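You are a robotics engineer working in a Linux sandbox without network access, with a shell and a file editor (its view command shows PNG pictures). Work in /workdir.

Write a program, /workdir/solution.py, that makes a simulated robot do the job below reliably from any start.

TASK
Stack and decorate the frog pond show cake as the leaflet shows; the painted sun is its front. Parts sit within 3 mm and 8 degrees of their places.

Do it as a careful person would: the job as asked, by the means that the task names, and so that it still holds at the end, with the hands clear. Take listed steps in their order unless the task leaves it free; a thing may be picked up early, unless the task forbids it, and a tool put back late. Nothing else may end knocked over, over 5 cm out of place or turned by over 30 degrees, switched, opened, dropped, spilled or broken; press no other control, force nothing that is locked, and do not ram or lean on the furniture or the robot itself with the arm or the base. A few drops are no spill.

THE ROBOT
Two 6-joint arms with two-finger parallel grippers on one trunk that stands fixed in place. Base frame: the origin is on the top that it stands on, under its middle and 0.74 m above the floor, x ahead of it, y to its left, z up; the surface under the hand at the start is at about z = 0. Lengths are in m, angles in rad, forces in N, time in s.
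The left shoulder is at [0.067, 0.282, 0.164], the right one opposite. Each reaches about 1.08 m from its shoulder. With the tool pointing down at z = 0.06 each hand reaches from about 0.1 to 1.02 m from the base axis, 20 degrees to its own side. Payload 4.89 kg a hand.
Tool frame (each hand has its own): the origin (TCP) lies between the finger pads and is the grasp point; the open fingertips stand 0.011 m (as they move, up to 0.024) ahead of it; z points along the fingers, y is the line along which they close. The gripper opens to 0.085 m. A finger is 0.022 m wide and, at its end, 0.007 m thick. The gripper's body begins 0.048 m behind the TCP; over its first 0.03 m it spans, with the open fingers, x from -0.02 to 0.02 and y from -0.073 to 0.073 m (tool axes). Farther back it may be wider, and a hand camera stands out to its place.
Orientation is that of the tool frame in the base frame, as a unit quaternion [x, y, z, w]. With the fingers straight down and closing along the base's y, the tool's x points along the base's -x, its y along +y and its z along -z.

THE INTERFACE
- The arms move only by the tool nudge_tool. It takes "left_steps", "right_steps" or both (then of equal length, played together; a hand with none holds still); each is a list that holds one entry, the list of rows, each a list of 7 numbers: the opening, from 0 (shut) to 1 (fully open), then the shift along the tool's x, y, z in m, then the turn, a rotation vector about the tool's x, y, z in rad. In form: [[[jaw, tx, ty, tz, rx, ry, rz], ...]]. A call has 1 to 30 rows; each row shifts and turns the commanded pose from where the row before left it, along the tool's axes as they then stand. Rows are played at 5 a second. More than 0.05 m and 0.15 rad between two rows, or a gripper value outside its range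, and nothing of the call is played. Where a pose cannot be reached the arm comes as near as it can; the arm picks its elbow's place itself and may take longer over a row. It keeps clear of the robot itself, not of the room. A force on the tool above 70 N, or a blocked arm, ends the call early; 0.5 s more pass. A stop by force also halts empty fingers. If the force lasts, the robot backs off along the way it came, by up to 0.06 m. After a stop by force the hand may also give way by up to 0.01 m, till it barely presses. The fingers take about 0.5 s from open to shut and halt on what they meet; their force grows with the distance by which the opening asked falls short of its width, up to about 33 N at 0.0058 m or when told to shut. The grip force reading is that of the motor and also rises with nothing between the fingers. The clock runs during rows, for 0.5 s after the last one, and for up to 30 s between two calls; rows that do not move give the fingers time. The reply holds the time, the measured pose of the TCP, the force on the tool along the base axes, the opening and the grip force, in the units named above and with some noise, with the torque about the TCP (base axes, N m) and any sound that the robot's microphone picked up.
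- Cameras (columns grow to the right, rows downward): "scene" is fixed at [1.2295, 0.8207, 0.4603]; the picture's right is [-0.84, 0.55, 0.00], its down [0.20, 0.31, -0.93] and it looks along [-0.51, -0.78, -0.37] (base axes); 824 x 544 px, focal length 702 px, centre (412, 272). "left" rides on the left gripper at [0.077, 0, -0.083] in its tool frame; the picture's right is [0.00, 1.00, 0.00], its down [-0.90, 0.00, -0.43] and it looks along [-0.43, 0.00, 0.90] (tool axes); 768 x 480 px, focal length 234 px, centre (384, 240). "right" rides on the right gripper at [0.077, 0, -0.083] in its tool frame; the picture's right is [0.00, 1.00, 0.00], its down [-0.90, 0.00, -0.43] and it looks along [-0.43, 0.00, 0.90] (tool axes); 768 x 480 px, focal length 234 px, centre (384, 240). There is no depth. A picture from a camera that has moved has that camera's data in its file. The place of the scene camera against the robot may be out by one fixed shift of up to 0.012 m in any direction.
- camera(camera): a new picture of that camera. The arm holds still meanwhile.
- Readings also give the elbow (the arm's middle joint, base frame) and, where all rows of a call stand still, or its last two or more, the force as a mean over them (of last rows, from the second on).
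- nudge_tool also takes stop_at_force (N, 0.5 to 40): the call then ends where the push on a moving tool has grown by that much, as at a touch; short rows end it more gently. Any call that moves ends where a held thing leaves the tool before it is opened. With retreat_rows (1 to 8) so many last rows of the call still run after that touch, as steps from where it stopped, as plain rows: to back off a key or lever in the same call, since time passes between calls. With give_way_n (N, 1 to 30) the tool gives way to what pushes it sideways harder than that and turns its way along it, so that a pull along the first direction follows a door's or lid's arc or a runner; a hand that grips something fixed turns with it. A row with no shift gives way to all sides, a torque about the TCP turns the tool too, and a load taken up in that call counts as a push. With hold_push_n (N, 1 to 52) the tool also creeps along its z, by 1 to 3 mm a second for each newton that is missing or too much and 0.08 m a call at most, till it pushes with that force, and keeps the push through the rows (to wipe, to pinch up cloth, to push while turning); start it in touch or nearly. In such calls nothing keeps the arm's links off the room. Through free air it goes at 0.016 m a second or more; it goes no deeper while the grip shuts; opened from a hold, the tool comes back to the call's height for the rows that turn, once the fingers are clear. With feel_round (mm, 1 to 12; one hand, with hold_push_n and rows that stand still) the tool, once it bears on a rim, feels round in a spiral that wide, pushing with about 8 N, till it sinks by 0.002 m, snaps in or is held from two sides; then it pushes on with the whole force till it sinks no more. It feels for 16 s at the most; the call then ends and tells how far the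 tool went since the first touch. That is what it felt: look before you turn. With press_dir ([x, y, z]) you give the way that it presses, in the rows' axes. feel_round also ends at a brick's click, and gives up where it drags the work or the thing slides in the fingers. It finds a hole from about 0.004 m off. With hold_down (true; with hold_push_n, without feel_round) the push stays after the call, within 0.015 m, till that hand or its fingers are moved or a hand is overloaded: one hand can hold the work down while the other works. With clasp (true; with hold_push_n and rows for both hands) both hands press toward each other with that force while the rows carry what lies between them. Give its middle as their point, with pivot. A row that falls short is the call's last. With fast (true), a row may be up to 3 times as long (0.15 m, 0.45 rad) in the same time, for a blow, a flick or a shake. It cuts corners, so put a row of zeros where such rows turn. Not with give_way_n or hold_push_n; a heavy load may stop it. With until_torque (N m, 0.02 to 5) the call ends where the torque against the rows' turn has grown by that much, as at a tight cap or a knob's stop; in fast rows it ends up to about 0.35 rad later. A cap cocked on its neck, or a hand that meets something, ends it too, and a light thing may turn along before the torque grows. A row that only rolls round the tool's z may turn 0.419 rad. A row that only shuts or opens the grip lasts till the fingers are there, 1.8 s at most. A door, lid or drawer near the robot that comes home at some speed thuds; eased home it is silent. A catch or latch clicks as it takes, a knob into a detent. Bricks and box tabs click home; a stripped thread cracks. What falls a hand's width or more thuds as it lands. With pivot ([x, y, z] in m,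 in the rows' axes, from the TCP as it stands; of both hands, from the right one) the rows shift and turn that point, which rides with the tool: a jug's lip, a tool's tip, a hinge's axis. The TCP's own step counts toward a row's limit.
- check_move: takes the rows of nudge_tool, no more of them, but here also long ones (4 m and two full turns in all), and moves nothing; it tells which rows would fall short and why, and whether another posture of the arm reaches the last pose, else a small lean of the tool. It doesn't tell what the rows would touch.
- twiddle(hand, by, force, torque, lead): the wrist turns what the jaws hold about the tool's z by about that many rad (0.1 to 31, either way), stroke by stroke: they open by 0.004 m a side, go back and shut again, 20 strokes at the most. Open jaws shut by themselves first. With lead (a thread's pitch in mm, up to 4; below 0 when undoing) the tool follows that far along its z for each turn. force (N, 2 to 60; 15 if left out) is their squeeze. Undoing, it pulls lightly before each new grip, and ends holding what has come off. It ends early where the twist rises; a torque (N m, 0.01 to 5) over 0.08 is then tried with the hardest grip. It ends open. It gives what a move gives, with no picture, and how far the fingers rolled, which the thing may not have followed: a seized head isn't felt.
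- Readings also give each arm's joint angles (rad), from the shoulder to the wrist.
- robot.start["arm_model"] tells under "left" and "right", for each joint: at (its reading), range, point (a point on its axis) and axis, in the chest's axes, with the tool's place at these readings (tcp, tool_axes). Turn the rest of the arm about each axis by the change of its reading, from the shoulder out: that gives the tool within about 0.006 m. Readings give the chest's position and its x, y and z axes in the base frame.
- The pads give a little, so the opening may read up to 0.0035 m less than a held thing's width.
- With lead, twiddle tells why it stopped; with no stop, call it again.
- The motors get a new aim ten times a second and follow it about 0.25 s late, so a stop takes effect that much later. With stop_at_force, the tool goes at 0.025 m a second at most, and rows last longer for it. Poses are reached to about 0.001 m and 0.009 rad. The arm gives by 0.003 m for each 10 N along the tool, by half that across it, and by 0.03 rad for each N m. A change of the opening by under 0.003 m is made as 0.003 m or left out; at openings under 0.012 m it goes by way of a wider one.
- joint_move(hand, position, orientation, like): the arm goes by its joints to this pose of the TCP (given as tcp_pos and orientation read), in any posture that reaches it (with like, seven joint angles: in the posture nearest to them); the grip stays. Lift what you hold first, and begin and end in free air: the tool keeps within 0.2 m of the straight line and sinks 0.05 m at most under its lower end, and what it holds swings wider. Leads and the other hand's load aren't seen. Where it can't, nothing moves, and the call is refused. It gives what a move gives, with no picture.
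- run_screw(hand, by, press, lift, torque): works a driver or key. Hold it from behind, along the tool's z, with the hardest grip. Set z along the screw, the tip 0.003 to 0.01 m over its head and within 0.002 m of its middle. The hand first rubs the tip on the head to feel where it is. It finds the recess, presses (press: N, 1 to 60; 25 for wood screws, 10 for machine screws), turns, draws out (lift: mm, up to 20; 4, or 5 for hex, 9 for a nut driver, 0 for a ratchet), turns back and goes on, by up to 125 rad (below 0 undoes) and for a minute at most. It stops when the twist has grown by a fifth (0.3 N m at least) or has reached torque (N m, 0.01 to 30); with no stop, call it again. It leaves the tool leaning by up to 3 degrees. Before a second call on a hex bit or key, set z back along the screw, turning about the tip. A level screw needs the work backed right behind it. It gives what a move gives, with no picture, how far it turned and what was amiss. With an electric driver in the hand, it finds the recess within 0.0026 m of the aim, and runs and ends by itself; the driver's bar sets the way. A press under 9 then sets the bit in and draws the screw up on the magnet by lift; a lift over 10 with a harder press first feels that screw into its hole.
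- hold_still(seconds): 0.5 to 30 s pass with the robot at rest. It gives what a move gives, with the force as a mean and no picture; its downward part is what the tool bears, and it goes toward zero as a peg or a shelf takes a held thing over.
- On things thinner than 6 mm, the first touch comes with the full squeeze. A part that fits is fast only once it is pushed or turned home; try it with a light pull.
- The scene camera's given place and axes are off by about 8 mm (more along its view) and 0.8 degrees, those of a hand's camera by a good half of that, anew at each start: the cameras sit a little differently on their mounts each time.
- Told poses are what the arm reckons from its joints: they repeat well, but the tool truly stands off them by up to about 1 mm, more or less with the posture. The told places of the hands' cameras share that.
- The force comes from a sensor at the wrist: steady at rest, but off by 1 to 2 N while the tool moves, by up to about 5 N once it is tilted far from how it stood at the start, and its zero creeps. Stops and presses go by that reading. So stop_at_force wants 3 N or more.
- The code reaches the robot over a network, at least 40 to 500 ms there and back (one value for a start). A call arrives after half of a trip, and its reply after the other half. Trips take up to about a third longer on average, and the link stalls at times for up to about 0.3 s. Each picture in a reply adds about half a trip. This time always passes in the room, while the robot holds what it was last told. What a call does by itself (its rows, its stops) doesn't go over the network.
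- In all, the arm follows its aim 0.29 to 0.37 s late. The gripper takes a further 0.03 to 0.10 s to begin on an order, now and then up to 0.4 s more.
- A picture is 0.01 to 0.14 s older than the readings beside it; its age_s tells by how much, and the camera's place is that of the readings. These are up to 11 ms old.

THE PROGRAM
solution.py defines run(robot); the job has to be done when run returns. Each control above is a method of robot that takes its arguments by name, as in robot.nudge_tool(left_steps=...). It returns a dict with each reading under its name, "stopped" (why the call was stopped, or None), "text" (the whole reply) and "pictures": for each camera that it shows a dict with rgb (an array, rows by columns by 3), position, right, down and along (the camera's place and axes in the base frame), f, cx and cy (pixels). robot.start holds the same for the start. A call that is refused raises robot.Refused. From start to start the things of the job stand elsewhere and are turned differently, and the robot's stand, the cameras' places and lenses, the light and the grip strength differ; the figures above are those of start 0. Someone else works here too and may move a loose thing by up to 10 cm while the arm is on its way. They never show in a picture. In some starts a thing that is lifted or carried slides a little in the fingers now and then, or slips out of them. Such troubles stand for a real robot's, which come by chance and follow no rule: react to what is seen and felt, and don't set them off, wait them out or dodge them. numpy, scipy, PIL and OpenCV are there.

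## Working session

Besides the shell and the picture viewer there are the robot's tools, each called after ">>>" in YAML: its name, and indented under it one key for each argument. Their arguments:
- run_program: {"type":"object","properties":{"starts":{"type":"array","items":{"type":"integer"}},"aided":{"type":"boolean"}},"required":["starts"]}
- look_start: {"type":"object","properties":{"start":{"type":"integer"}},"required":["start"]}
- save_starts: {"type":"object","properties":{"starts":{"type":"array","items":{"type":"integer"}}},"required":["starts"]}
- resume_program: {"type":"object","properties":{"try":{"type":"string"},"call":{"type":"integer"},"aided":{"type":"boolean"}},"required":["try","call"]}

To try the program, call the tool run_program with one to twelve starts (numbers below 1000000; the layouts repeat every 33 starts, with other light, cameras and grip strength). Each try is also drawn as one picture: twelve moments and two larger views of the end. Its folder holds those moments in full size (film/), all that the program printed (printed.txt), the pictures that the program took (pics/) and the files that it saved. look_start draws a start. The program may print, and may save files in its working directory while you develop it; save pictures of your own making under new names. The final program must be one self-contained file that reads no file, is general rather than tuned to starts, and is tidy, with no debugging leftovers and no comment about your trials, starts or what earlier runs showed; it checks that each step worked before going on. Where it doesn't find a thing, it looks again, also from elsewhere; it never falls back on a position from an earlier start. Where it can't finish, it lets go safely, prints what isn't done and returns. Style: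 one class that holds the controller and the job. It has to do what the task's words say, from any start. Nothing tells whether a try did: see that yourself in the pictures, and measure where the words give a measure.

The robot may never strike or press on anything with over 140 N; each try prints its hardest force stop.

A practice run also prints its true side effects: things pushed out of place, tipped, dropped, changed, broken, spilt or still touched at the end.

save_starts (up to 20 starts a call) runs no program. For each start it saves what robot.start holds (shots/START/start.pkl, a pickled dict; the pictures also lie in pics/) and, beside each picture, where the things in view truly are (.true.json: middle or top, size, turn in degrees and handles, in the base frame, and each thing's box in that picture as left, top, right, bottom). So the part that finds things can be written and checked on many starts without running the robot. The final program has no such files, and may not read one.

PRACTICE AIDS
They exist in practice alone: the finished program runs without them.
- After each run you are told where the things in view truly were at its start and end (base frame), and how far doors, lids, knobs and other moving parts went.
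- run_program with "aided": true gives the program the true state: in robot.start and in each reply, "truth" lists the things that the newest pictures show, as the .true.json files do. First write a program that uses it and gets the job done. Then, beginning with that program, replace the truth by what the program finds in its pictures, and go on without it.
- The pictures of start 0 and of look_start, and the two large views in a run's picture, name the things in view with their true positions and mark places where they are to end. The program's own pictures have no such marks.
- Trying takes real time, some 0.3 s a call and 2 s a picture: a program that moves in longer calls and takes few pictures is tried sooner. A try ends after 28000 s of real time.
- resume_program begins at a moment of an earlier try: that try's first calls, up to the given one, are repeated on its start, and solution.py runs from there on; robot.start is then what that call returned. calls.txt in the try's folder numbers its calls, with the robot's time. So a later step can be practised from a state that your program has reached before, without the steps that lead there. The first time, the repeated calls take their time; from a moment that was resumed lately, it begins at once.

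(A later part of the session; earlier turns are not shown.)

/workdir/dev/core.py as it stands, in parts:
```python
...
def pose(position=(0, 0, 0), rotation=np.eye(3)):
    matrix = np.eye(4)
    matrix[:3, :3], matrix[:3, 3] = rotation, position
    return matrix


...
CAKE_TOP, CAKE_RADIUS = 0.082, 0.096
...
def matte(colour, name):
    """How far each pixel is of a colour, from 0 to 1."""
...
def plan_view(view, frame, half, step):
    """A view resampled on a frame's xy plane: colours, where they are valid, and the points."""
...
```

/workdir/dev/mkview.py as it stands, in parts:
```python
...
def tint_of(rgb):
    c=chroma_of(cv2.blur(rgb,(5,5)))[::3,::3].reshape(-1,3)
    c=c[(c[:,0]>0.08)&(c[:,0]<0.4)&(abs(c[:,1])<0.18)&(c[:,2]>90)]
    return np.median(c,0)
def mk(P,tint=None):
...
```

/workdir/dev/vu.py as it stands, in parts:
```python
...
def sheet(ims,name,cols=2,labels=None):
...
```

```bash
cd /workdir; cat dev/src/30_models.py dev/src/40_vision.py
```

```text
# ---------------------------------------------------------------- the things of the job

# A colour is a box in (log red/green, log blue/green, brightness), each taken against the
# table's pink, with the softness of its edges.
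COLOURS = {
    "green": ((-9, -0.28), (-9, -0.22), (0.0, 9), 0.20),
    "magenta": ((0.17, 9), (-0.03, 9), (0.2, 9), 0.12),
    "white": ((-0.42, -0.055), (-0.13, 0.14), (0.0, 9), 0.06),
    "brown": ((0.24, 9), (-9, -0.10), (0.1, 0.7), 0.14),
    "yellow": ((-0.26, -0.02), (-9, -0.28), (0.4, 9), 0.05),
    "rose": ((0.075, 9), (-0.01, 9), (0.0, 9), 0.05),
    "pond": ((-9, -0.24), (-9, 9), (0.3, 9), 0.05),
    "wood": ((-0.06, 0.16), (-9, -0.17), (0.4, 9), 0.03),
    "table": ((-0.07, 0.09), (-0.07, 0.07), (0.3, 9), 0.02),
}
ALL_COLOURS = tuple(COLOURS)


def holes_round(radius, degrees, bore):
    return [(radius * np.cos(np.radians(d)), radius * np.sin(np.radians(d)), bore) for d in degrees]


# The cake's frame lies in its top, with y toward the bank and the sun at -y.
CAKE_TOP, CAKE_RADIUS = 0.082, 0.096
PILLAR_HOLES = holes_round(0.0396, (45, 135, 225, 315), 0.0062)
PAD_HOLES = holes_round(0.077, (0, 216, 288), 0.0032)
LILY_HOLES = holes_round(0.077, (180, 252, 324), 0.0032)
BULRUSH_HOLES = holes_round(0.077, (90, 58, 122), 0.0032)
CAKE_HOLES = PILLAR_HOLES + PAD_HOLES + LILY_HOLES + BULRUSH_HOLES
CANDLE_HOLES = holes_round(0.040, (0, 90, 180, 270), 0.0032)
LEAFLET_SIZE, LEAFLET_LEAN = (0.42, 0.297), np.radians(25)
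BOARDS = [
    Record(half=(0.119, 0.089), height=0.024,
           holes=[(x, y, 0.0032) for x in (-0.093, 0.031, 0.093) for y in (-0.062, 0, 0.062)]
           + [(-0.031, 0, 0.0062)]),
    Record(half=(0.104, 0.049), height=0.028,
           holes=[(x, y, 0.0062 if x < 0 else 0.0032)
                  for x in (-0.081, -0.027, 0.027, 0.081) for y in (-0.027, 0.027)])]


def turned(colour, *profile, share=1.0):
    """A convex turned shape from (radius, height) pairs in mm."""
    return np.vstack([ring(radius, height) for radius, height in profile]) * MM, colour, share


def egg(colour, middle, radii, share=1.0):
    """An ellipsoid, in mm."""
    ball = np.vstack([ring(np.cos(a), np.sin(a), 14) for a in np.linspace(-1.4, 1.4, 8)])
    return (ball * radii + middle) * MM, colour, share


def peg(radius, length):
    return turned("white", (radius * 0.6, 0), (radius, 3.5), (radius, length))


def kind(name, colours, shapes, hull, **more):
    """A kind of part: its look, and its hull as cylinders (radius, from, to) in mm."""
    hull = np.array(hull) * MM
    points = np.vstack([shape[0] for shape in shapes])
    middle = Z * hull[:, 2].max() / 2
    return Record(name=name, colours=colours, shapes=shapes, hull=hull, points=points, middle=middle,
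                  radius=np.linalg.norm(points - middle, axis=1).max(), height=hull[:, 2].max(),
                  **{"round": True, **more})


SUGAR = ("green", "magenta", "white")
PILLAR = kind(
    "pillar", ("white",),
    [peg(6, 18), turned("white", (10.5, 18), (10.5, 22)), turned("white", (7.5, 22), (7.5, 56)),
     turned("white", (9.8, 56), (9.8, 68))],
    [(6, 0, 18), (10.5, 18, 22), (7.5, 22, 56), (10, 56, 68)], seen_at=36 * MM, lying=90)
PAD = kind(
    "lily pad", SUGAR,
    [peg(3, 16), turned("green", (10, 16), (14.8, 18), (15.3, 27))],
    [(3, 0, 16), (15.5, 16, 28)], seen_at=22 * MM, lying=57)
LILY = kind(
    "water lily", SUGAR,
    [peg(3, 16), turned("green", (6.5, 16), (10.3, 21), (10, 22)),
     turned("magenta", (8, 22.5), (12.6, 25.5), (12.6, 27)),
     turned("magenta", (7, 27), (9, 33.5)), egg(None, (0, 0, 34), (3.2, 3.2, 0.5))],
    [(3, 0, 16), (14, 16, 35)], seen_at=26 * MM, lying=65)
BULRUSH = kind(
    "bulrush", ("brown", "green"),
    [turned(None, (1.8, 0), (3, 3.5), (3, 16)), turned("green", (5.6, 16), (5.6, 18), (2.6, 24)),
     turned("green", (2.5, 24), (2.4, 52)), turned("brown", (3, 52), (6, 55), (6, 79), (3, 82)),
     turned("green", (1.2, 82), (0.7, 91))],
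    [(3, 0, 16), (6, 16, 22), (3, 22, 52), (6, 52, 82), (1.5, 82, 91)], seen_at=67 * MM, lying=90)
CANDLE = kind(
    "candle", ("magenta",),
    [peg(3, 16), turned("white", (6.5, 16), (7, 20)), turned("magenta", (4.5, 20), (4.5, 57), (2, 59))],
    [(3, 0, 16), (7, 16, 21), (4.5, 21, 62)], seen_at=40 * MM, lying=92)
FROG = kind(
    "frog", SUGAR,
    [peg(6, 14), egg("green", (0, 2, 23), (15, 16, 11)), egg("green", (0, -5, 34), (13, 11, 8)),
     egg("green", (-7, -7, 43), (4.2, 4.2, 4.2)), egg("green", (7, -7, 43), (4.2, 4.2, 4.2)),
     egg("white", (-7, -9, 43.5), (3, 3, 3)), egg("white", (7, -9, 43.5), (3, 3, 3)),
     egg("green", (-13, 5, 17), (5, 9, 6)), egg("green", (13, 5, 17), (5, 9, 6)),
     egg("green", (-8, -13, 15), (4, 4, 3)), egg("green", (8, -13, 15), (4, 4, 3))],
    [(6, 0, 12), (19, 12, 34), (15, 34, 48)], seen_at=28 * MM, lying=75, round=False)
MIDDLE_TIER = kind(
    "middle tier", ("yellow",),
    [turned("white", (56, 10), (56, 15)), turned("yellow", (50, 15), (50, 62), share=0.5),
     turned("white", (52, 62), (52, 64)), turned("yellow", (49, 64), (49, 65)),
     turned("white", (6, 65), (6, 93))],
    [(46, 0, 10), (56, 10, 18), (52, 18, 66), (6, 66, 93)], seen_at=60 * MM, lying=None)
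SMALL_TIER = kind(
    "small tier", ("rose",),
    [turned("white", (26.5, 0), (26.5, 3)), turned("rose", (24.5, 3), (24.5, 42.5)),
     turned("white", (26, 42.5), (26, 44)), turned("rose", (23, 44), (23, 45))],
    [(26.5, 0, 46)], seen_at=34 * MM, lying=90)
STOCK = [(MIDDLE_TIER, 1), (SMALL_TIER, 1), (BULRUSH, 3), (CANDLE, 4), (PILLAR, 4),
         (LILY, 3), (PAD, 3), (FROG, 1)]


def hull_of(part_kind, frame):
    colours = {shape[1] for shape in part_kind.shapes if shape[1]}
    if colours & {"magenta", "rose"}:
        colours |= {"magenta", "rose"}
    return [solid(frame @ pose(Z * (low + high) / 2), (radius, (high - low) / 2), tuple(colours))
            for radius, low, high in part_kind.hull]


# ---------------------------------------------------------------- pictures

def chroma_of(rgb):
    image = rgb.astype(np.float32) + 4
    return np.dstack([np.log(image[..., 0] / image[..., 1]), np.log(image[..., 2] / image[..., 1]),
                      image[..., 1]])


def matte(colour, name):
    """How far each pixel is of a colour, from 0 to 1."""
    *limits, soft = COLOURS[name]
    result = np.ones(colour.shape[:-1], np.float32)
    for channel, (low, high) in enumerate(limits):
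        inside = np.minimum(colour[..., channel] - low, high - colour[..., channel])
        result *= np.clip(inside / soft + 0.5, 0, 1)
    return result


def project(view, points):
    local = (points - view.frame[:3, 3]) @ view.frame[:3, :3]
    return view.centre + view.f * local[..., :2] / np.maximum(local[..., 2:], 0.01)


def sight(view, pixel):
    """The direction in which a pixel looks."""
    return unit(view.frame[:3, :3] @ np.append((pixel - view.centre) / view.f, 1))


def shows(view, point, border=6):
    u, v = np.round(project(view, point)).astype(int)
    rows, columns = view.free.shape
    return border <= u < columns - border and border <= v < rows - border and bool(view.free[v, u])


def paint(image, pixels, value):
    """Fill the convex hull of some pixel positions."""
    hull = cv2.convexHull((np.clip(pixels, -30000, 30000) * 8).round().astype(np.int32))
    cv2.fillConvexPoly(image, hull, value, cv2.LINE_8, 3)


def plan_view(view, frame, half, step):
    """A view resampled on a frame's xy plane: colours, where they are valid, and the points."""
    xs, ys = (np.arange(-size, size + step / 2, step) for size in half)
    points = carry(frame, np.dstack([*np.meshgrid(xs, ys), np.zeros((len(ys), len(xs)))]))
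    pixels = project(view, points).astype(np.float32)
    colour = cv2.remap(view.colour, pixels, None, cv2.INTER_LINEAR)
    return colour, cv2.remap(view.free, pixels, None, cv2.INTER_NEAREST) > 0, points


def opened(mask, size):
    disc = cv2.getStructuringElement(cv2.MORPH_ELLIPSE, (size, size))
    return cv2.morphologyEx(mask.astype(np.uint8), cv2.MORPH_OPEN, disc) > 0


def regions(mask):
    """The connected regions of a mask, largest first."""
    labels, count = ndimage.label(mask)
    sizes = np.bincount(labels.ravel(), minlength=count + 1)[1:]
    return (labels == 1 + index for index in np.argsort(-sizes))


def rectangle(points):
    """Least rectangle round points on a level: its frame, with x the long way, and half sizes."""
    (x, y), sizes, degrees = cv2.minAreaRect(points[:, :2].astype(np.float32) / MM)
    yaw = np.radians(degrees) + (np.pi / 2 if sizes[0] < sizes[1] else 0)
    return pose((x * MM, y * MM, points[0, 2]), turn(Z * yaw)), np.sort(sizes)[::-1] * MM / 2


def find_hole(view, frame, hole, search):
    """The pixel at the middle of a dark hole that is expected in a frame's xy plane, or None."""
    x, y, bore = hole
    size, step = bore + search + 2 * MM, 0.3 * MM
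    colour, valid, points = plan_view(view, frame @ pose((x, y, 0)), (size, size), step)
    bright = colour[..., 2]
    if not valid.all():
        return None
    ground = np.percentile(bright, 75)
    best = None
    for region in regions(bright < 0.66 * ground):
        share = region.sum() * step ** 2 / (np.pi * bore ** 2)
        if share < 0.45:
            break
        wide = cv2.dilate(region.astype(np.uint8), np.ones((9, 9))) > 0
        rim = (cv2.dilate(wide.astype(np.uint8), np.ones((3, 3))) > 0) & ~wide
        spread = np.linalg.eigvalsh(np.cov(np.argwhere(region).T))
        touches = region[[0, -1]].any() or region[:, [0, -1]].any()
        if share > 1.5 or touches or spread[1] > 1.5 * spread[0] or bright[rim].min() < 0.72 * ground:
            continue
        weight = wide * np.clip((0.84 - bright / np.median(bright[rim])) / 0.3, 0, 1)
        middle = np.tensordot(weight, points, 2) / weight.sum()
        off = np.linalg.norm(middle - carry(frame, (x, y, 0)))
        if best is None or off < best[0]:
            best = off, middle
    return None if best is None else project(view, best[1])


def moved_level(frame, change):
    """A frame shifted by three numbers and turned about the vertical by a fourth."""
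    return pose(frame[:3, 3] + change[:3], turn(Z * change[3]) @ frame[:3, :3])


def fit_holes(views, frame, holes, searches=(0.004, 0.002), mount=None):
    """Fit a level pattern of holes to views: its frame, the count of holes seen, the miss in px.

    With `mount`, the camera's error on its mount is fitted too, and the views take it.
    """
    miss, found = np.inf, []
    for search in searches:
        found = [(view, np.array([*hole[:2], 0]), find_hole(view, frame, hole, search))
                 for view in views for hole in holes]
        found = [item for item in found if item[2] is not None]
        if not found:
            break

        def misses(change, start=frame, seen=found):
            if mount is not None:
                for view in views:
                    view.frame = view.told @ mount @ pose(change[4:7], turn(change[7:]))
            trial = moved_level(start, change)
            pixels = [project(view, carry(trial, point)) - pixel for view, point, pixel in seen]
            return np.concatenate(pixels + [change * 2])

        fit = least_squares(misses, np.zeros(4 if mount is None else 10), loss="cauchy",
                            f_scale=search / 0.004, x_scale=0.001)
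        miss = np.percentile(np.abs(misses(fit.x)[:2 * len(found)]), 80)
        frame = moved_level(frame, fit.x)
        if mount is not None:
            mount = inverse(views[0].told) @ views[0].frame
    return frame, len(found), miss


def find_cake(view):
    """The cake's rough frame from the colours of its top, or None."""
    step = 0.003
    colour, valid, points = plan_view(view, pose((0.75, 0, CAKE_TOP)), (0.4, 0.45), step)
    top = (matte(colour, "pond") > 0.5) & valid
    size = 2 * int(0.09 / step) + 1
    disc = cv2.getStructuringElement(cv2.MORPH_ELLIPSE, (size, size)).astype(np.float32)
    cover = cv2.filter2D(top.astype(np.float32), -1, disc / disc.sum(), borderType=cv2.BORDER_CONSTANT)
    if cover.max() < 0.5:
        return None
    middle = points[np.unravel_index(cover.argmax(), cover.shape)]
    inside = np.linalg.norm(points - middle, axis=-1) < CAKE_RADIUS
    bank = opened(top & inside & (colour[..., 1] < -0.17) & (colour[..., 0] > -0.5), 3)
    if not bank.any():
        return None
    back = points[next(regions(bank))].mean(0) - middle
    return pose(middle, turn(Z * (np.arctan2(back[1], back[0]) - np.pi / 2)))


def table_plan(views, name, height=0.0, step=0.003):
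    """Where views show a colour on a level, where they show anything, and the points."""
    votes = seen = 0
    for view in views:
        colour, valid, points = plan_view(view, pose((0.7, 0, height)), (0.55, 0.9), step)
        votes, seen = votes + valid * matte(colour, name), seen + valid
    return votes / np.maximum(seen, 1), seen > 0, points


def find_table(views):
    """The table's frame, with x along it toward the left, and its half sizes; or None."""
    share, _, points = table_plan(views, "table")
    region = next(regions(opened(share > 0.4, 5)), None)
    if region is None:
        return None
    frame, half = rectangle(points[region])
    return (frame if frame[1, 0] > 0 else frame @ pose(rotation=turn(Z * np.pi))), half


def find_leaflet(view, table, cake):
    """The frame at the middle of the leaflet's foot, with x toward the reader; or None."""
    colour, valid, points = plan_view(view, pose(cake[:3, 3] * (1, 1, 0) - 0.27 * X), (0.16, 0.4), 0.002)
    on_table = np.abs(carry(inverse(table.frame), points)[..., 0]) < table.half[0] - 0.02
    off_cake = np.linalg.norm((points - cake[:3, 3])[..., :2], axis=-1) > 0.135
    paper = valid & on_table & off_cake & (matte(colour, "table") < 0.5)
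    plain = ndimage.binary_fill_holes(paper & (np.abs(colour[..., 1]) < 0.2))
    region = next(regions(opened(plain, 5)), None)
    if region is None:
        return None
    columns = np.flatnonzero(region.any(1))
    front = np.array([points[row, np.flatnonzero(region[row])[-1], :2] for row in columns])
    best = np.zeros(len(front), bool)
    for first in range(0, len(front) - 60, 8):
        along = unit(front[first + 60] - front[first])
        near = np.abs((front - front[first]) @ (along[1], -along[0])) < 0.003
        best = max(best, near, key=np.sum)
    if best.sum() < 100:
        return None
    foot = front[best]
    slope, offset = np.polyfit(foot[:, 1], foot[:, 0], 1)
    if abs(np.ptp(foot[:, 1]) * np.hypot(1, slope) - LEAFLET_SIZE[0]) > 0.03:
        return None
    y = (foot[:, 1].min() + foot[:, 1].max()) / 2
    return pose((offset + slope * y, y, 0), turn(-Z * np.arctan(slope)))


def find_board(views, board):
    """The frame in the top of a wooden board, or None."""
    share, _, points = table_plan(views, "wood", board.height)
    for region in regions(opened(ndimage.binary_closing(share > 0.5, iterations=2), 5)):
        frame, half = rectangle(points[region])
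        if np.abs(half - board.half).max() < 0.015:
            fits = [fit_holes(views, frame @ pose(rotation=turn(Z * yaw)), board.holes, (0.008, 0.003))
                    for yaw in (0, np.pi)]
            fitted, count, miss = max(fits, key=lambda fit: fit[1])
            return fitted if count >= 4 and miss < 1 else frame
    return None
```

```bash
cd /workdir/dev; cat mkview.py t1.py vu.py xlib.py e2.py
```

```text
from core import *
def tint_of(rgb):
    c=chroma_of(cv2.blur(rgb,(5,5)))[::3,::3].reshape(-1,3)
    c=c[(c[:,0]>0.08)&(c[:,0]<0.4)&(abs(c[:,1])<0.18)&(c[:,2]>90)]
    return np.median(c,0)
def mk(P,tint=None):
    R=np.stack([P['right'],P['down'],P['along']],1);U,_,V=np.linalg.svd(R);T=pose(P['position'],U@V)
    t=tint_of(P['rgb']);c=chroma_of(P['rgb']);c[...,:2]-=t[:2];c[...,2]/=t[2]
    v=Record(hand=P.get('hand'),told=T,frame=T,f=P['f'],centre=np.array([P['cx'],P['cy']])-.5,colour=c,rgb=P['rgb'],free=np.ones(c.shape[:2],np.uint8))
    if 'state' in P and P['hand']!='scene':
        st=P['state'];h=P['hand'];tool=pose(st[h+'_tcp_pos'],Rotation.from_quat(st[h+'_orientation']).as_matrix())
        for b in gripper_blocks(st[h+'_finger_gap']): paint(v.free,project(v,carry(tool,block_points(b,False))),0)
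        v.free=cv2.erode(v.free,np.ones((5,5)));v.tool=tool
    return v
from mkview import *
import pickle,time,re
from vu import sheet
np.set_printoptions(precision=4,suppress=True)
F=pickle.load(open('fixed.pkl','rb'))
blocks={1:[('right',[0.6818,0.0714,0.1809],[-0.236,0.964,-0.025,-0.118])],3:[('left',[0.8126,0.0357,0.1728],[-0.075,0.994,0.011,-0.08]),('right',[0.7856,0.0632,0.1797],[-0.673,0.739,-0.012,-0.026])],10:[('left',[0.8547,0.1005,0.1912],[-0.274,0.961,0.007,-0.04])],11:[('left',[0.8119,0.0376,0.1783],[-0.124,0.99,0.013,-0.072]),('right',[0.7799,0.0633,0.1902],[-0.696,0.717,-0.008,-0.019])],13:[('left',[0.8049,0.0787,0.195],[0.128,0.986,0.018,-0.106])],28:[('right',[0.7434,0.0892,0.179],[-0.569,0.82,-0.016,-0.053])]}
for s,L in F.items():
    t=time.time();V=[mk(P) for P in L]
    S=pickle.load(open(f'../shots/{s}/start.pkl','rb'))['pictures']['scene'];ks=find_cake(mk(S))
    k=find_cake(V[0]);k2,n,miss=fit_holes([V[0]],k,CAKE_HOLES,(0.008,0.003))
    print(s,'scene',ks[:2,3],np.degrees(heading(ks)).round(),'cake',k[:2,3],np.degrees(heading(k)).round(1),k2[:3,3],np.degrees(heading(k2)).round(1),n,round(miss,2))
    T,half=find_table([V[0],V[9]]);tab=Record(frame=T,half=half);print('  table',T[:2,3],np.degrees(heading(T)).round(1),half,'wall',carry(T,(-half[0],0,0))[:2])
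    for v in(V[0],V[9]):
        lf=find_leaflet(v,tab,k2);print('  leaf',None if lf is None else (lf[:2,3],np.degrees(heading(lf)).round(1)))
        if lf is not None: LF=lf
    for b,vs in zip(BOARDS,([V[0],*V[5:9]],[V[9],*V[14:18]])):
        f=find_board(vs,b);print('  board',f[:3,3],np.degrees(heading(f)).round(1),fit_holes(vs,f,b.holes)[1:])
    sh=solid(LF@pose(rotation=turn(-Y*LEAFLET_LEAN))@pose((-.002,0,.1485)),(.002,.21,.1485))
    for h,p,q in blocks.get(s,[]):
        j=joints_for(h,pose(p,Rotation.from_quat(q).as_matrix()))
        if j is None: print('  noik');continue
        b=arm_at(h,j)[1];d=distance_to(sh,b[:,:3])-b[:,3];print('  BLOCK',h,j[:3],d.min().round(4),d.argmin())
    print('  t',round(time.time()-t,1))
v=V[15];im=v.rgb.copy();im[v.free==0]//=2;im[v.free==0]+=np.uint8([100,0,0]);sheet([im],'a',1)
import pickle,numpy as np,cv2
from PIL import Image,ImageDraw
def sheet(ims,name,cols=2,labels=None):
    h=max(i.shape[0] for i in ims);w=max(i.shape[1] for i in ims)
    rows=(len(ims)+cols-1)//cols
    W=np.zeros((rows*h,cols*w,3),np.uint8)
    for k,i in enumerate(ims):
        i=np.ascontiguousarray(i if i.ndim==3 else np.dstack([i]*3)).copy()
        if labels: cv2.putText(i,str(labels[k]),(3,14),0,0.5,(255,0,0),1,cv2.LINE_AA)
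        W[k//cols*h:k//cols*h+i.shape[0],k%cols*w:k%cols*w+i.shape[1]]=i
    Image.fromarray(W).save('/workdir/v/'+name+'.png')
def zoom(im,x0,y0,x1,y1,k):
    return cv2.resize(im[y0:y1,x0:x1],None,fx=k,fy=k,interpolation=cv2.INTER_CUBIC)
from scipy.spatial.transform import Rotation as Rot
def ray(P,u,v): return P['along']+P['right']*(u-P['cx'])/P['f']+P['down']*(v-P['cy'])/P['f']
def proj(P,X):
    d=X-P['position']; z=d@P['along']; return np.stack([P['cx']+P['f']*(d@P['right'])/z,P['cy']+P['f']*(d@P['down'])/z],-1)
def tri(obs):
    A=np.zeros((3,3));b=np.zeros(3)
    for P,u,v in obs:
        d=ray(P,u,v);d/=np.linalg.norm(d);M=np.eye(3)-np.outer(d,d);A+=M;b+=M@P['position']
    return np.linalg.solve(A,b)
def fix(P,x):
    R=np.stack([P['right'],P['down'],P['along']],1);U,_,V=np.linalg.svd(R);R=U@V
    R2=R@Rot.from_rotvec(x[3:6]).as_matrix();Q=dict(P)
    Q.update(position=P['position']+R@x[:3],right=R2[:,0],down=R2[:,1],along=R2[:,2])
    if len(x)>6: Q['f']=P['f']*(1+x[6])
    return Q
def warp(P,c,ex,ey,w,h,res):
    gx=np.arange(-w,w+1e-9,res);gy=np.arange(-h,h+1e-9,res)
    X=c+gx[None,:,None]*ex+gy[:,None,None]*ey
    uv=proj(P,X).astype(np.float32)-0.5
    return cv2.remap(P['rgb'],uv[...,0],uv[...,1],cv2.INTER_CUBIC),X
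def grid(P,c,ex,ey,w,h,res,step=0.005,gain=1,off=(0,0)):
    im,X=warp(P,c+off[0]*ex+off[1]*ey,ex,ey,w,h,res)
    im=(255*(im/255.)**(1/gain)).astype(np.uint8);o=im.copy()
    for k in range(-60,61):
        x=int(round((k*step+w-off[0])/res));y=int(round((k*step+h-off[1])/res))
        cv2.line(o,(x,0),(x,9999),(0,0,255),1);cv2.line(o,(0,y),(9999,y),(0,0,255),1)
    im=(0.75*im+0.25*o).astype(np.uint8)
    for k in range(-60,61,2):
        x=int(round((k*step+w-off[0])/res));y=int(round((k*step+h-off[1])/res))
        cv2.putText(im,'%g'%round(k*step*1e3,1),(x-6,im.shape[0]-3),0,0.35,(0,0,255),1,cv2.LINE_AA);cv2.putText(im,'%g'%round(-k*step*1e3,1),(0,y+3),0,0.35,(0,0,255),1,cv2.LINE_AA)
    return im
def side(P,c,w,h,res,**k):
    d=np.array(c)-P['position'];d[2]=0;d/=np.linalg.norm(d)
    return grid(P,np.array(c),np.array([d[1],-d[0],0]),np.array([0,0,-1.]),w,h,res,**k)
import numpy as np, pickle, json
from scipy.spatial.transform import Rotation as Rot
def rot(yaw=0,pitch=0,roll=0):
    R0=np.diag([-1.,1,-1])
    return Rot.from_euler('ZYX',[yaw,pitch,roll],degrees=True).as_matrix()@R0
CAM=np.array([0.077,0,-0.083])
class C:
    def __init__(s,robot):
        s.r=robot; s.st=robot.start; s.log=[]
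        s.cmd={h:(np.array(s.st[h+'_tcp_pos']),Rot.from_quat(s.st[h+'_orientation']).as_matrix()) for h in('left','right')}
        s.jaw={h:min(1.,s.st[h+'_finger_gap']/0.085) for h in('left','right')}
    def go(s,h,p,R=None,step=0.045,hold=0,quiet=False,**kw):
        p0,R0=s.cmd[h]; p=np.array(p,float)
        if R is None: R=R0
        rv=Rot.from_matrix(R0.T@R).as_rotvec()
        n=int(max(np.linalg.norm(p-p0)/step,np.linalg.norm(rv)/0.14))+1
        rows=[];Rc=R0
        for i in range(n):
            rows.append([s.jaw[h],*(Rc.T@(p-p0)/n),*(rv/n)]); Rc=Rc@Rot.from_rotvec(rv/n).as_matrix()
        rows+=[[s.jaw[h],0,0,0,0,0,0]]*hold
        for i in range(0,len(rows),30):
            o=s.r.nudge_tool(**{h+'_steps':[[list(map(float,r)) for r in rows[i:i+30]]]},**kw)
            if o['stopped']: break
        s.cmd[h]=(p,R); s.st=o
        if o['stopped']: s.cmd[h]=(np.array(o[h+'_tcp_pos']),Rot.from_quat(o[h+'_orientation']).as_matrix())
        if not quiet or o['stopped']: print(h,np.round(p,4),o[h+'_tcp_pos'],o[h+'_orientation'],'F',o[h+'_force'],'gap',o[h+'_finger_gap'],o[h+'_gripper_force'],o['stopped'],o['time'])
        return o
    def grip(s,h,gap,n=4):
        s.jaw[h]=gap/0.085
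        return s.go(h,*s.cmd[h],hold=n)
    def pic(s,h,tag=''):
        o=s.r.camera(camera=h); P=dict(o['pictures'][h]); P['tag']=tag; P['hand']=h
        P['state']={k:v for k,v in s.st.items() if k not in('pictures','text')}; P['cmd']=dict(s.cmd); P['truth']=o.get('truth')
        s.log.append(P); return P
    def cam_at(s,h,c,R,tag=''):
        s.go(h,np.array(c)-R@CAM,R,hold=2); return s.pic(h,tag)
    def save(s):
        pickle.dump(s.log,open('log.pkl','wb'))
import cv2
def run(robot):
    c=C(robot)
    S=robot.start['pictures']['scene'];im=S['rgb'].astype(float)+8
    m=((im[...,1]>1.35*im[...,0])&(im[...,2]>1.25*im[...,0])&(im[...,1]>0.9*im[...,2])&(im[...,1]>100)).astype(np.uint8)
    m=cv2.morphologyEx(m,cv2.MORPH_OPEN,np.ones((5,5)))
    n,lab,st,cen=cv2.connectedComponentsWithStats(m);k=1+np.argmax(st[1:,4]);u,v=cen[k]
    d=S['along']+S['right']*(u-S['cx'])/S['f']+S['down']*(v-S['cy'])/S['f'];K=S['position']+d*(0.08-S['position'][2])/d[2];K[2]=0
    def go(h,p,R):
        c.cmd[h]=(np.array(c.st[h+'_tcp_pos']),Rot.from_quat(c.st[h+'_orientation']).as_matrix())
        c.go(h,p,R,hold=1,quiet=True)
    try:
        for h,sd in(('left',1),('right',-1)):
            p=c.cmd[h][0].copy();p[2]=0.4;go(h,p,rot())
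        go('right',[0.42,-0.25,0.42],rot())
        for h,sd in(('left',1),('right',-1)):
            go(h,[min(K[0]-0.04,0.72),0.15*sd,0.38],rot());c.pic(h,'over')
            for yaw,pitch,roll,dd,z in[(0,-20,0,0.02,0.19),(80,0,0,0.05,0.17),(0,15,0,0.02,0.17),(-80,0,0,0.05,0.17)]:
                R=rot(yaw+(-20 if sd>0 else 25),pitch,roll);go(h,K+[0,0,z]-dd*R[:,0],R);c.pic(h,'cal')
            for dx,dy in[(0.12,0.17),(0.12,0.38),(-0.08,0.38),(-0.08,0.2)]:
                go(h,[min(K[0]+dx,0.85),max(K[1]+sd*dy,-0.28),0.2],rot());c.pic(h,'survey')
            p=c.cmd[h][0].copy();p[2]=0.4;go(h,p,rot())
            if sd>0: go(h,[0.45,0.4,0.4],rot())
    finally:
        c.log.append(dict(K=K));c.save()
```

View /workdir/start0/pics/000_scene.png

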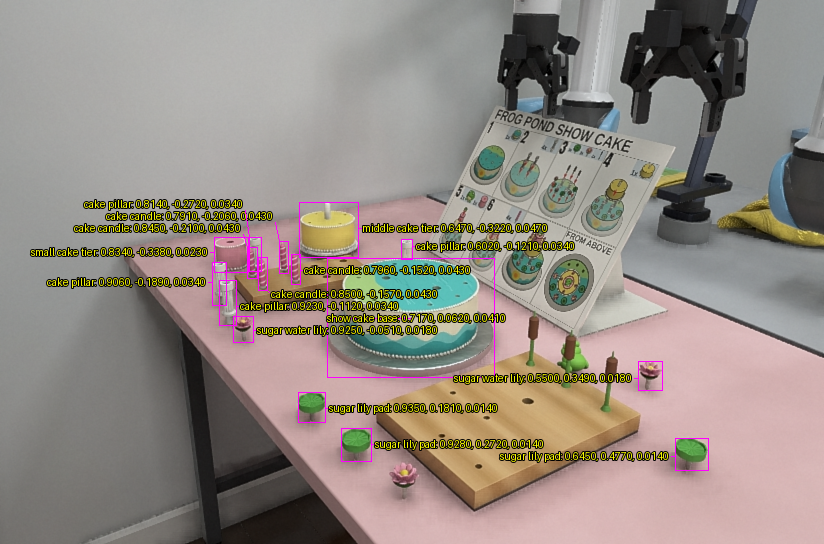

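```bash
cd /workdir/dev; cat > t0.py <<'E'
from mkview import *
import pickle
from vu import sheet
F=pickle.load(open('fixed.pkl','rb'))
P=F[1][0];v=mk(P);print(tint_of(P['rgb']))
colour, valid, points = plan_view(v, pose((0.75, 0, CAKE_TOP)), (0.4, 0.45), 0.003)
top = (matte(colour, "pond") > 0.5) & valid
sheet([P['rgb'],(top*255).astype(np.uint8),v.free*255,(matte(v.colour,'pond')*255).astype(np.uint8)],'a',2)
E
python t0.py; cat ../shots/0/pics/000_scene.true.json | head -c 2500
```

```text
[ 1.8721151e-01 -5.7971100e-03  1.8500000e+02]
{"time_s": 0.0, "things": [{"name": "show cake base", "centre": [0.717, 0.062, 0.041], "size": [0.24, 0.24, 0.082], "yaw": -105.0, "tilt": 0, "foot_top_z": [0.0, 0.082], "box": [327, 258, 494, 377]}, {"name": "middle cake tier", "centre": [0.647, -0.322, 0.047], "size": [0.112, 0.112, 0.093], "yaw": 6.0, "tilt": 0, "foot_top_z": [0.0, 0.093], "box": [299, 202, 358, 257]}, {"name": "small cake tier", "centre": [0.834, -0.338, 0.023], "size": [0.053, 0.053, 0.046], "yaw": -179.0, "tilt": 0, "foot_top_z": [0.0, 0.046], "box": [214, 237, 248, 272]}, {"name": "cake candle", "centre": [0.845, -0.21, 0.043], "size": [0.014, 0.014, 0.062], "yaw": 85.0, "tilt": 0, "foot_top_z": [0.012, 0.074], "box": [247, 247, 257, 278]}, {"name": "cake candle", "centre": [0.85, -0.157, 0.043], "size": [0.014, 0.014, 0.062], "yaw": 85.0, "tilt": 0, "foot_top_z": [0.012, 0.074], "box": [258, 257, 267, 290]}, {"name": "cake candle", "centre": [0.791, -0.206, 0.043], "size": [0.014, 0.014, 0.062], "yaw": 85.0, "tilt": 0, "foot_top_z": [0.012, 0.074], "box": [279, 241, 288, 273]}, {"name": "cake candle", "centre": [0.796, -0.152, 0.043], "size": [0.014, 0.014, 0.062], "yaw": 85.0, "tilt": 0, "foot_top_z": [0.012, 0.074], "box": [291, 254, 300, 284]}, {"name": "cake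 pillar", "centre": [0.814, -0.272, 0.034], "size": [0.021, 0.021, 0.068], "yaw": -75.0, "tilt": 0, "foot_top_z": [0.0, 0.068], "box": [249, 237, 261, 271]}, {"name": "cake pillar", "centre": [0.602, -0.121, 0.034], "size": [0.021, 0.021, 0.068], "yaw": 117.0, "tilt": 0, "foot_top_z": [0.0, 0.068], "box": [401, 239, 412, 259]}, {"name": "cake pillar", "centre": [0.906, -0.189, 0.034], "size": [0.021, 0.021, 0.068], "yaw": -131.0, "tilt": 0, "foot_top_z": [0.0, 0.068], "box": [212, 262, 226, 305]}, {"name": "cake pillar", "centre": [0.923, -0.112, 0.034], "size": [0.021, 0.021, 0.068], "yaw": 109.0, "tilt": 0, "foot_top_z": [0.0, 0.068], "box": [219, 280, 236, 325]}, {"name": "sugar lily pad", "centre": [0.928, 0.272, 0.014], "size": [0.031, 0.031, 0.028], "yaw": -171.0, "tilt": 0, "foot_top_z": [0.0, 0.028], "box": [341, 428, 371, 461]}, {"name": "sugar lily pad", "centre": [0.645, 0.477, 0.014], "size": [0.031, 0.031, 0.028], "yaw": 46.0, "tilt": 0, "foot_top_z": [0.0, 0.028], "box": [675, 438, 708, 470]}, {"name": "sugar lily pad", "centre": [0.935, 0.181, 0.014], "size": [0.031, 0.031, 0.028], "yaw": 83.0, "tilt": 0, "foot_top_z": [0.0, 0.028], "box": [298, 392, 325, 422]}, {"name": "sugar water lily", "centre": [0.925, -
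```

View /workdir/v/a.png

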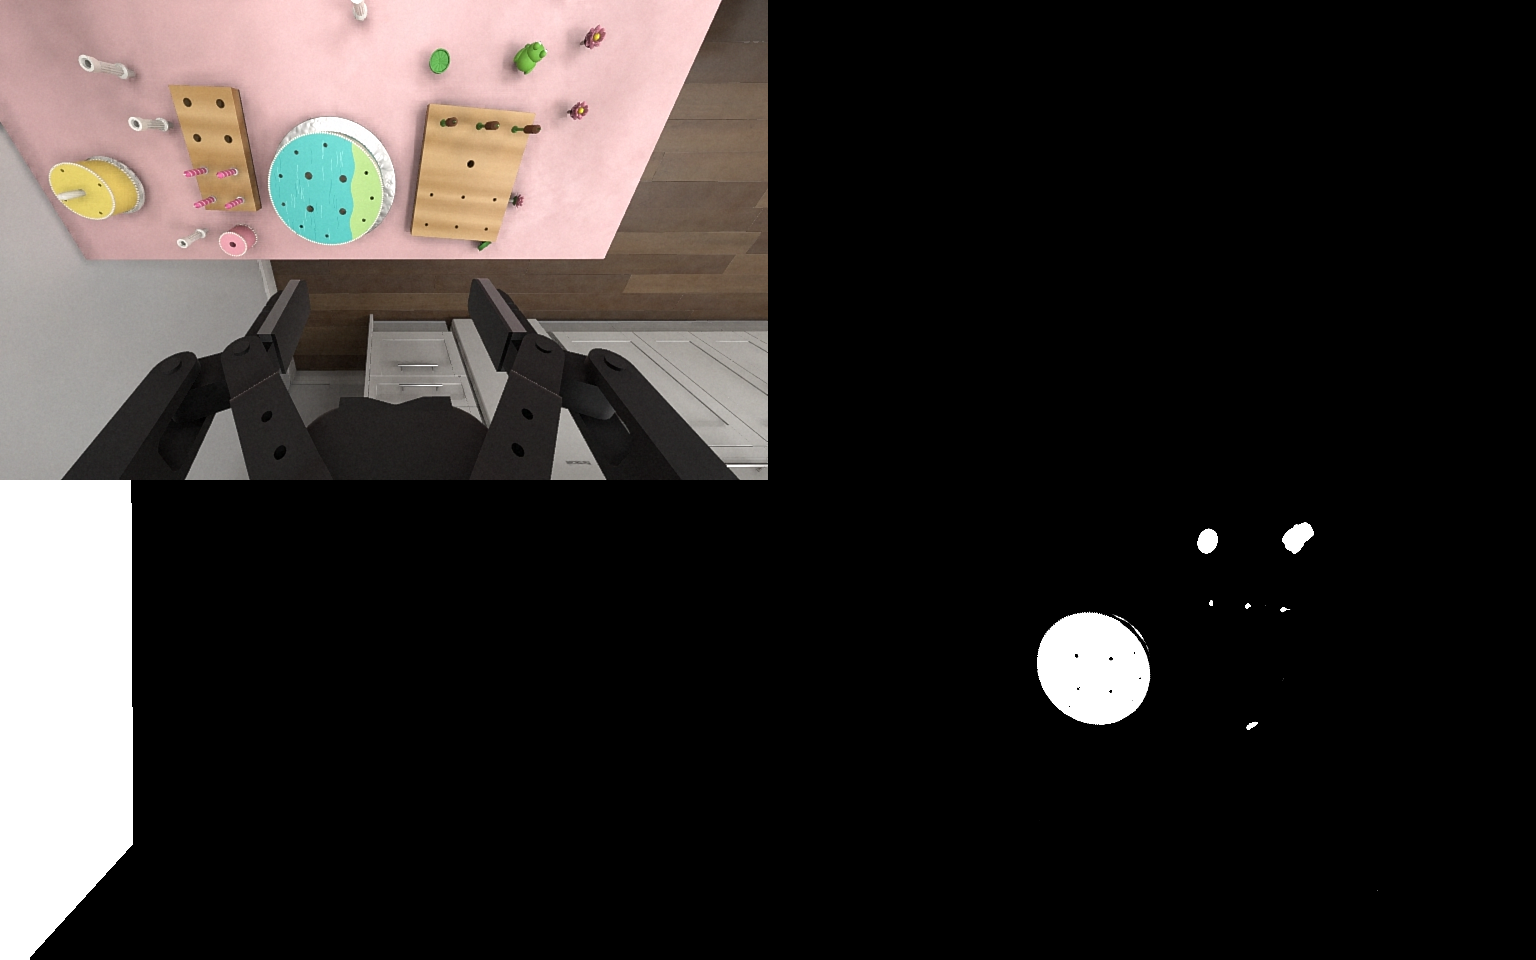

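```bash
cd /workdir/dev; sed -i "s/for b in gripper_blocks(st\[h+'_finger_gap'\]):/for b in gripper_blocks(st[h+'_finger_gap'])[:9]:/" mkview.py; python t1.py
```

```text
1 scene [0.671 0.081] -4.0 cake [0.65  0.048] -5.5 [0.6511 0.0504 0.0816] -5.1 13 0.07
  table [0.6015 0.0585] 90.0 [0.6015 0.2235] wall [ 0.6015 -0.543 ]
  leaf None
  leaf None
  board [0.6412 0.303  0.0248] -4.6 (32, np.float64(0.2964535297593329))
  board [ 0.5935 -0.1539  0.0254] -2.0 (12, np.float64(0.22291199965896458))Traceback (most recent call last):
  File "/workdir/dev/t1.py", line 18, in <module>
    sh=solid(LF@pose(rotation=turn(-Y*LEAFLET_LEAN))@pose((-.002,0,.1485)),(.002,.21,.1485))
             ^^
NameError: name 'LF' is not defined. Did you mean: 'F'?
```

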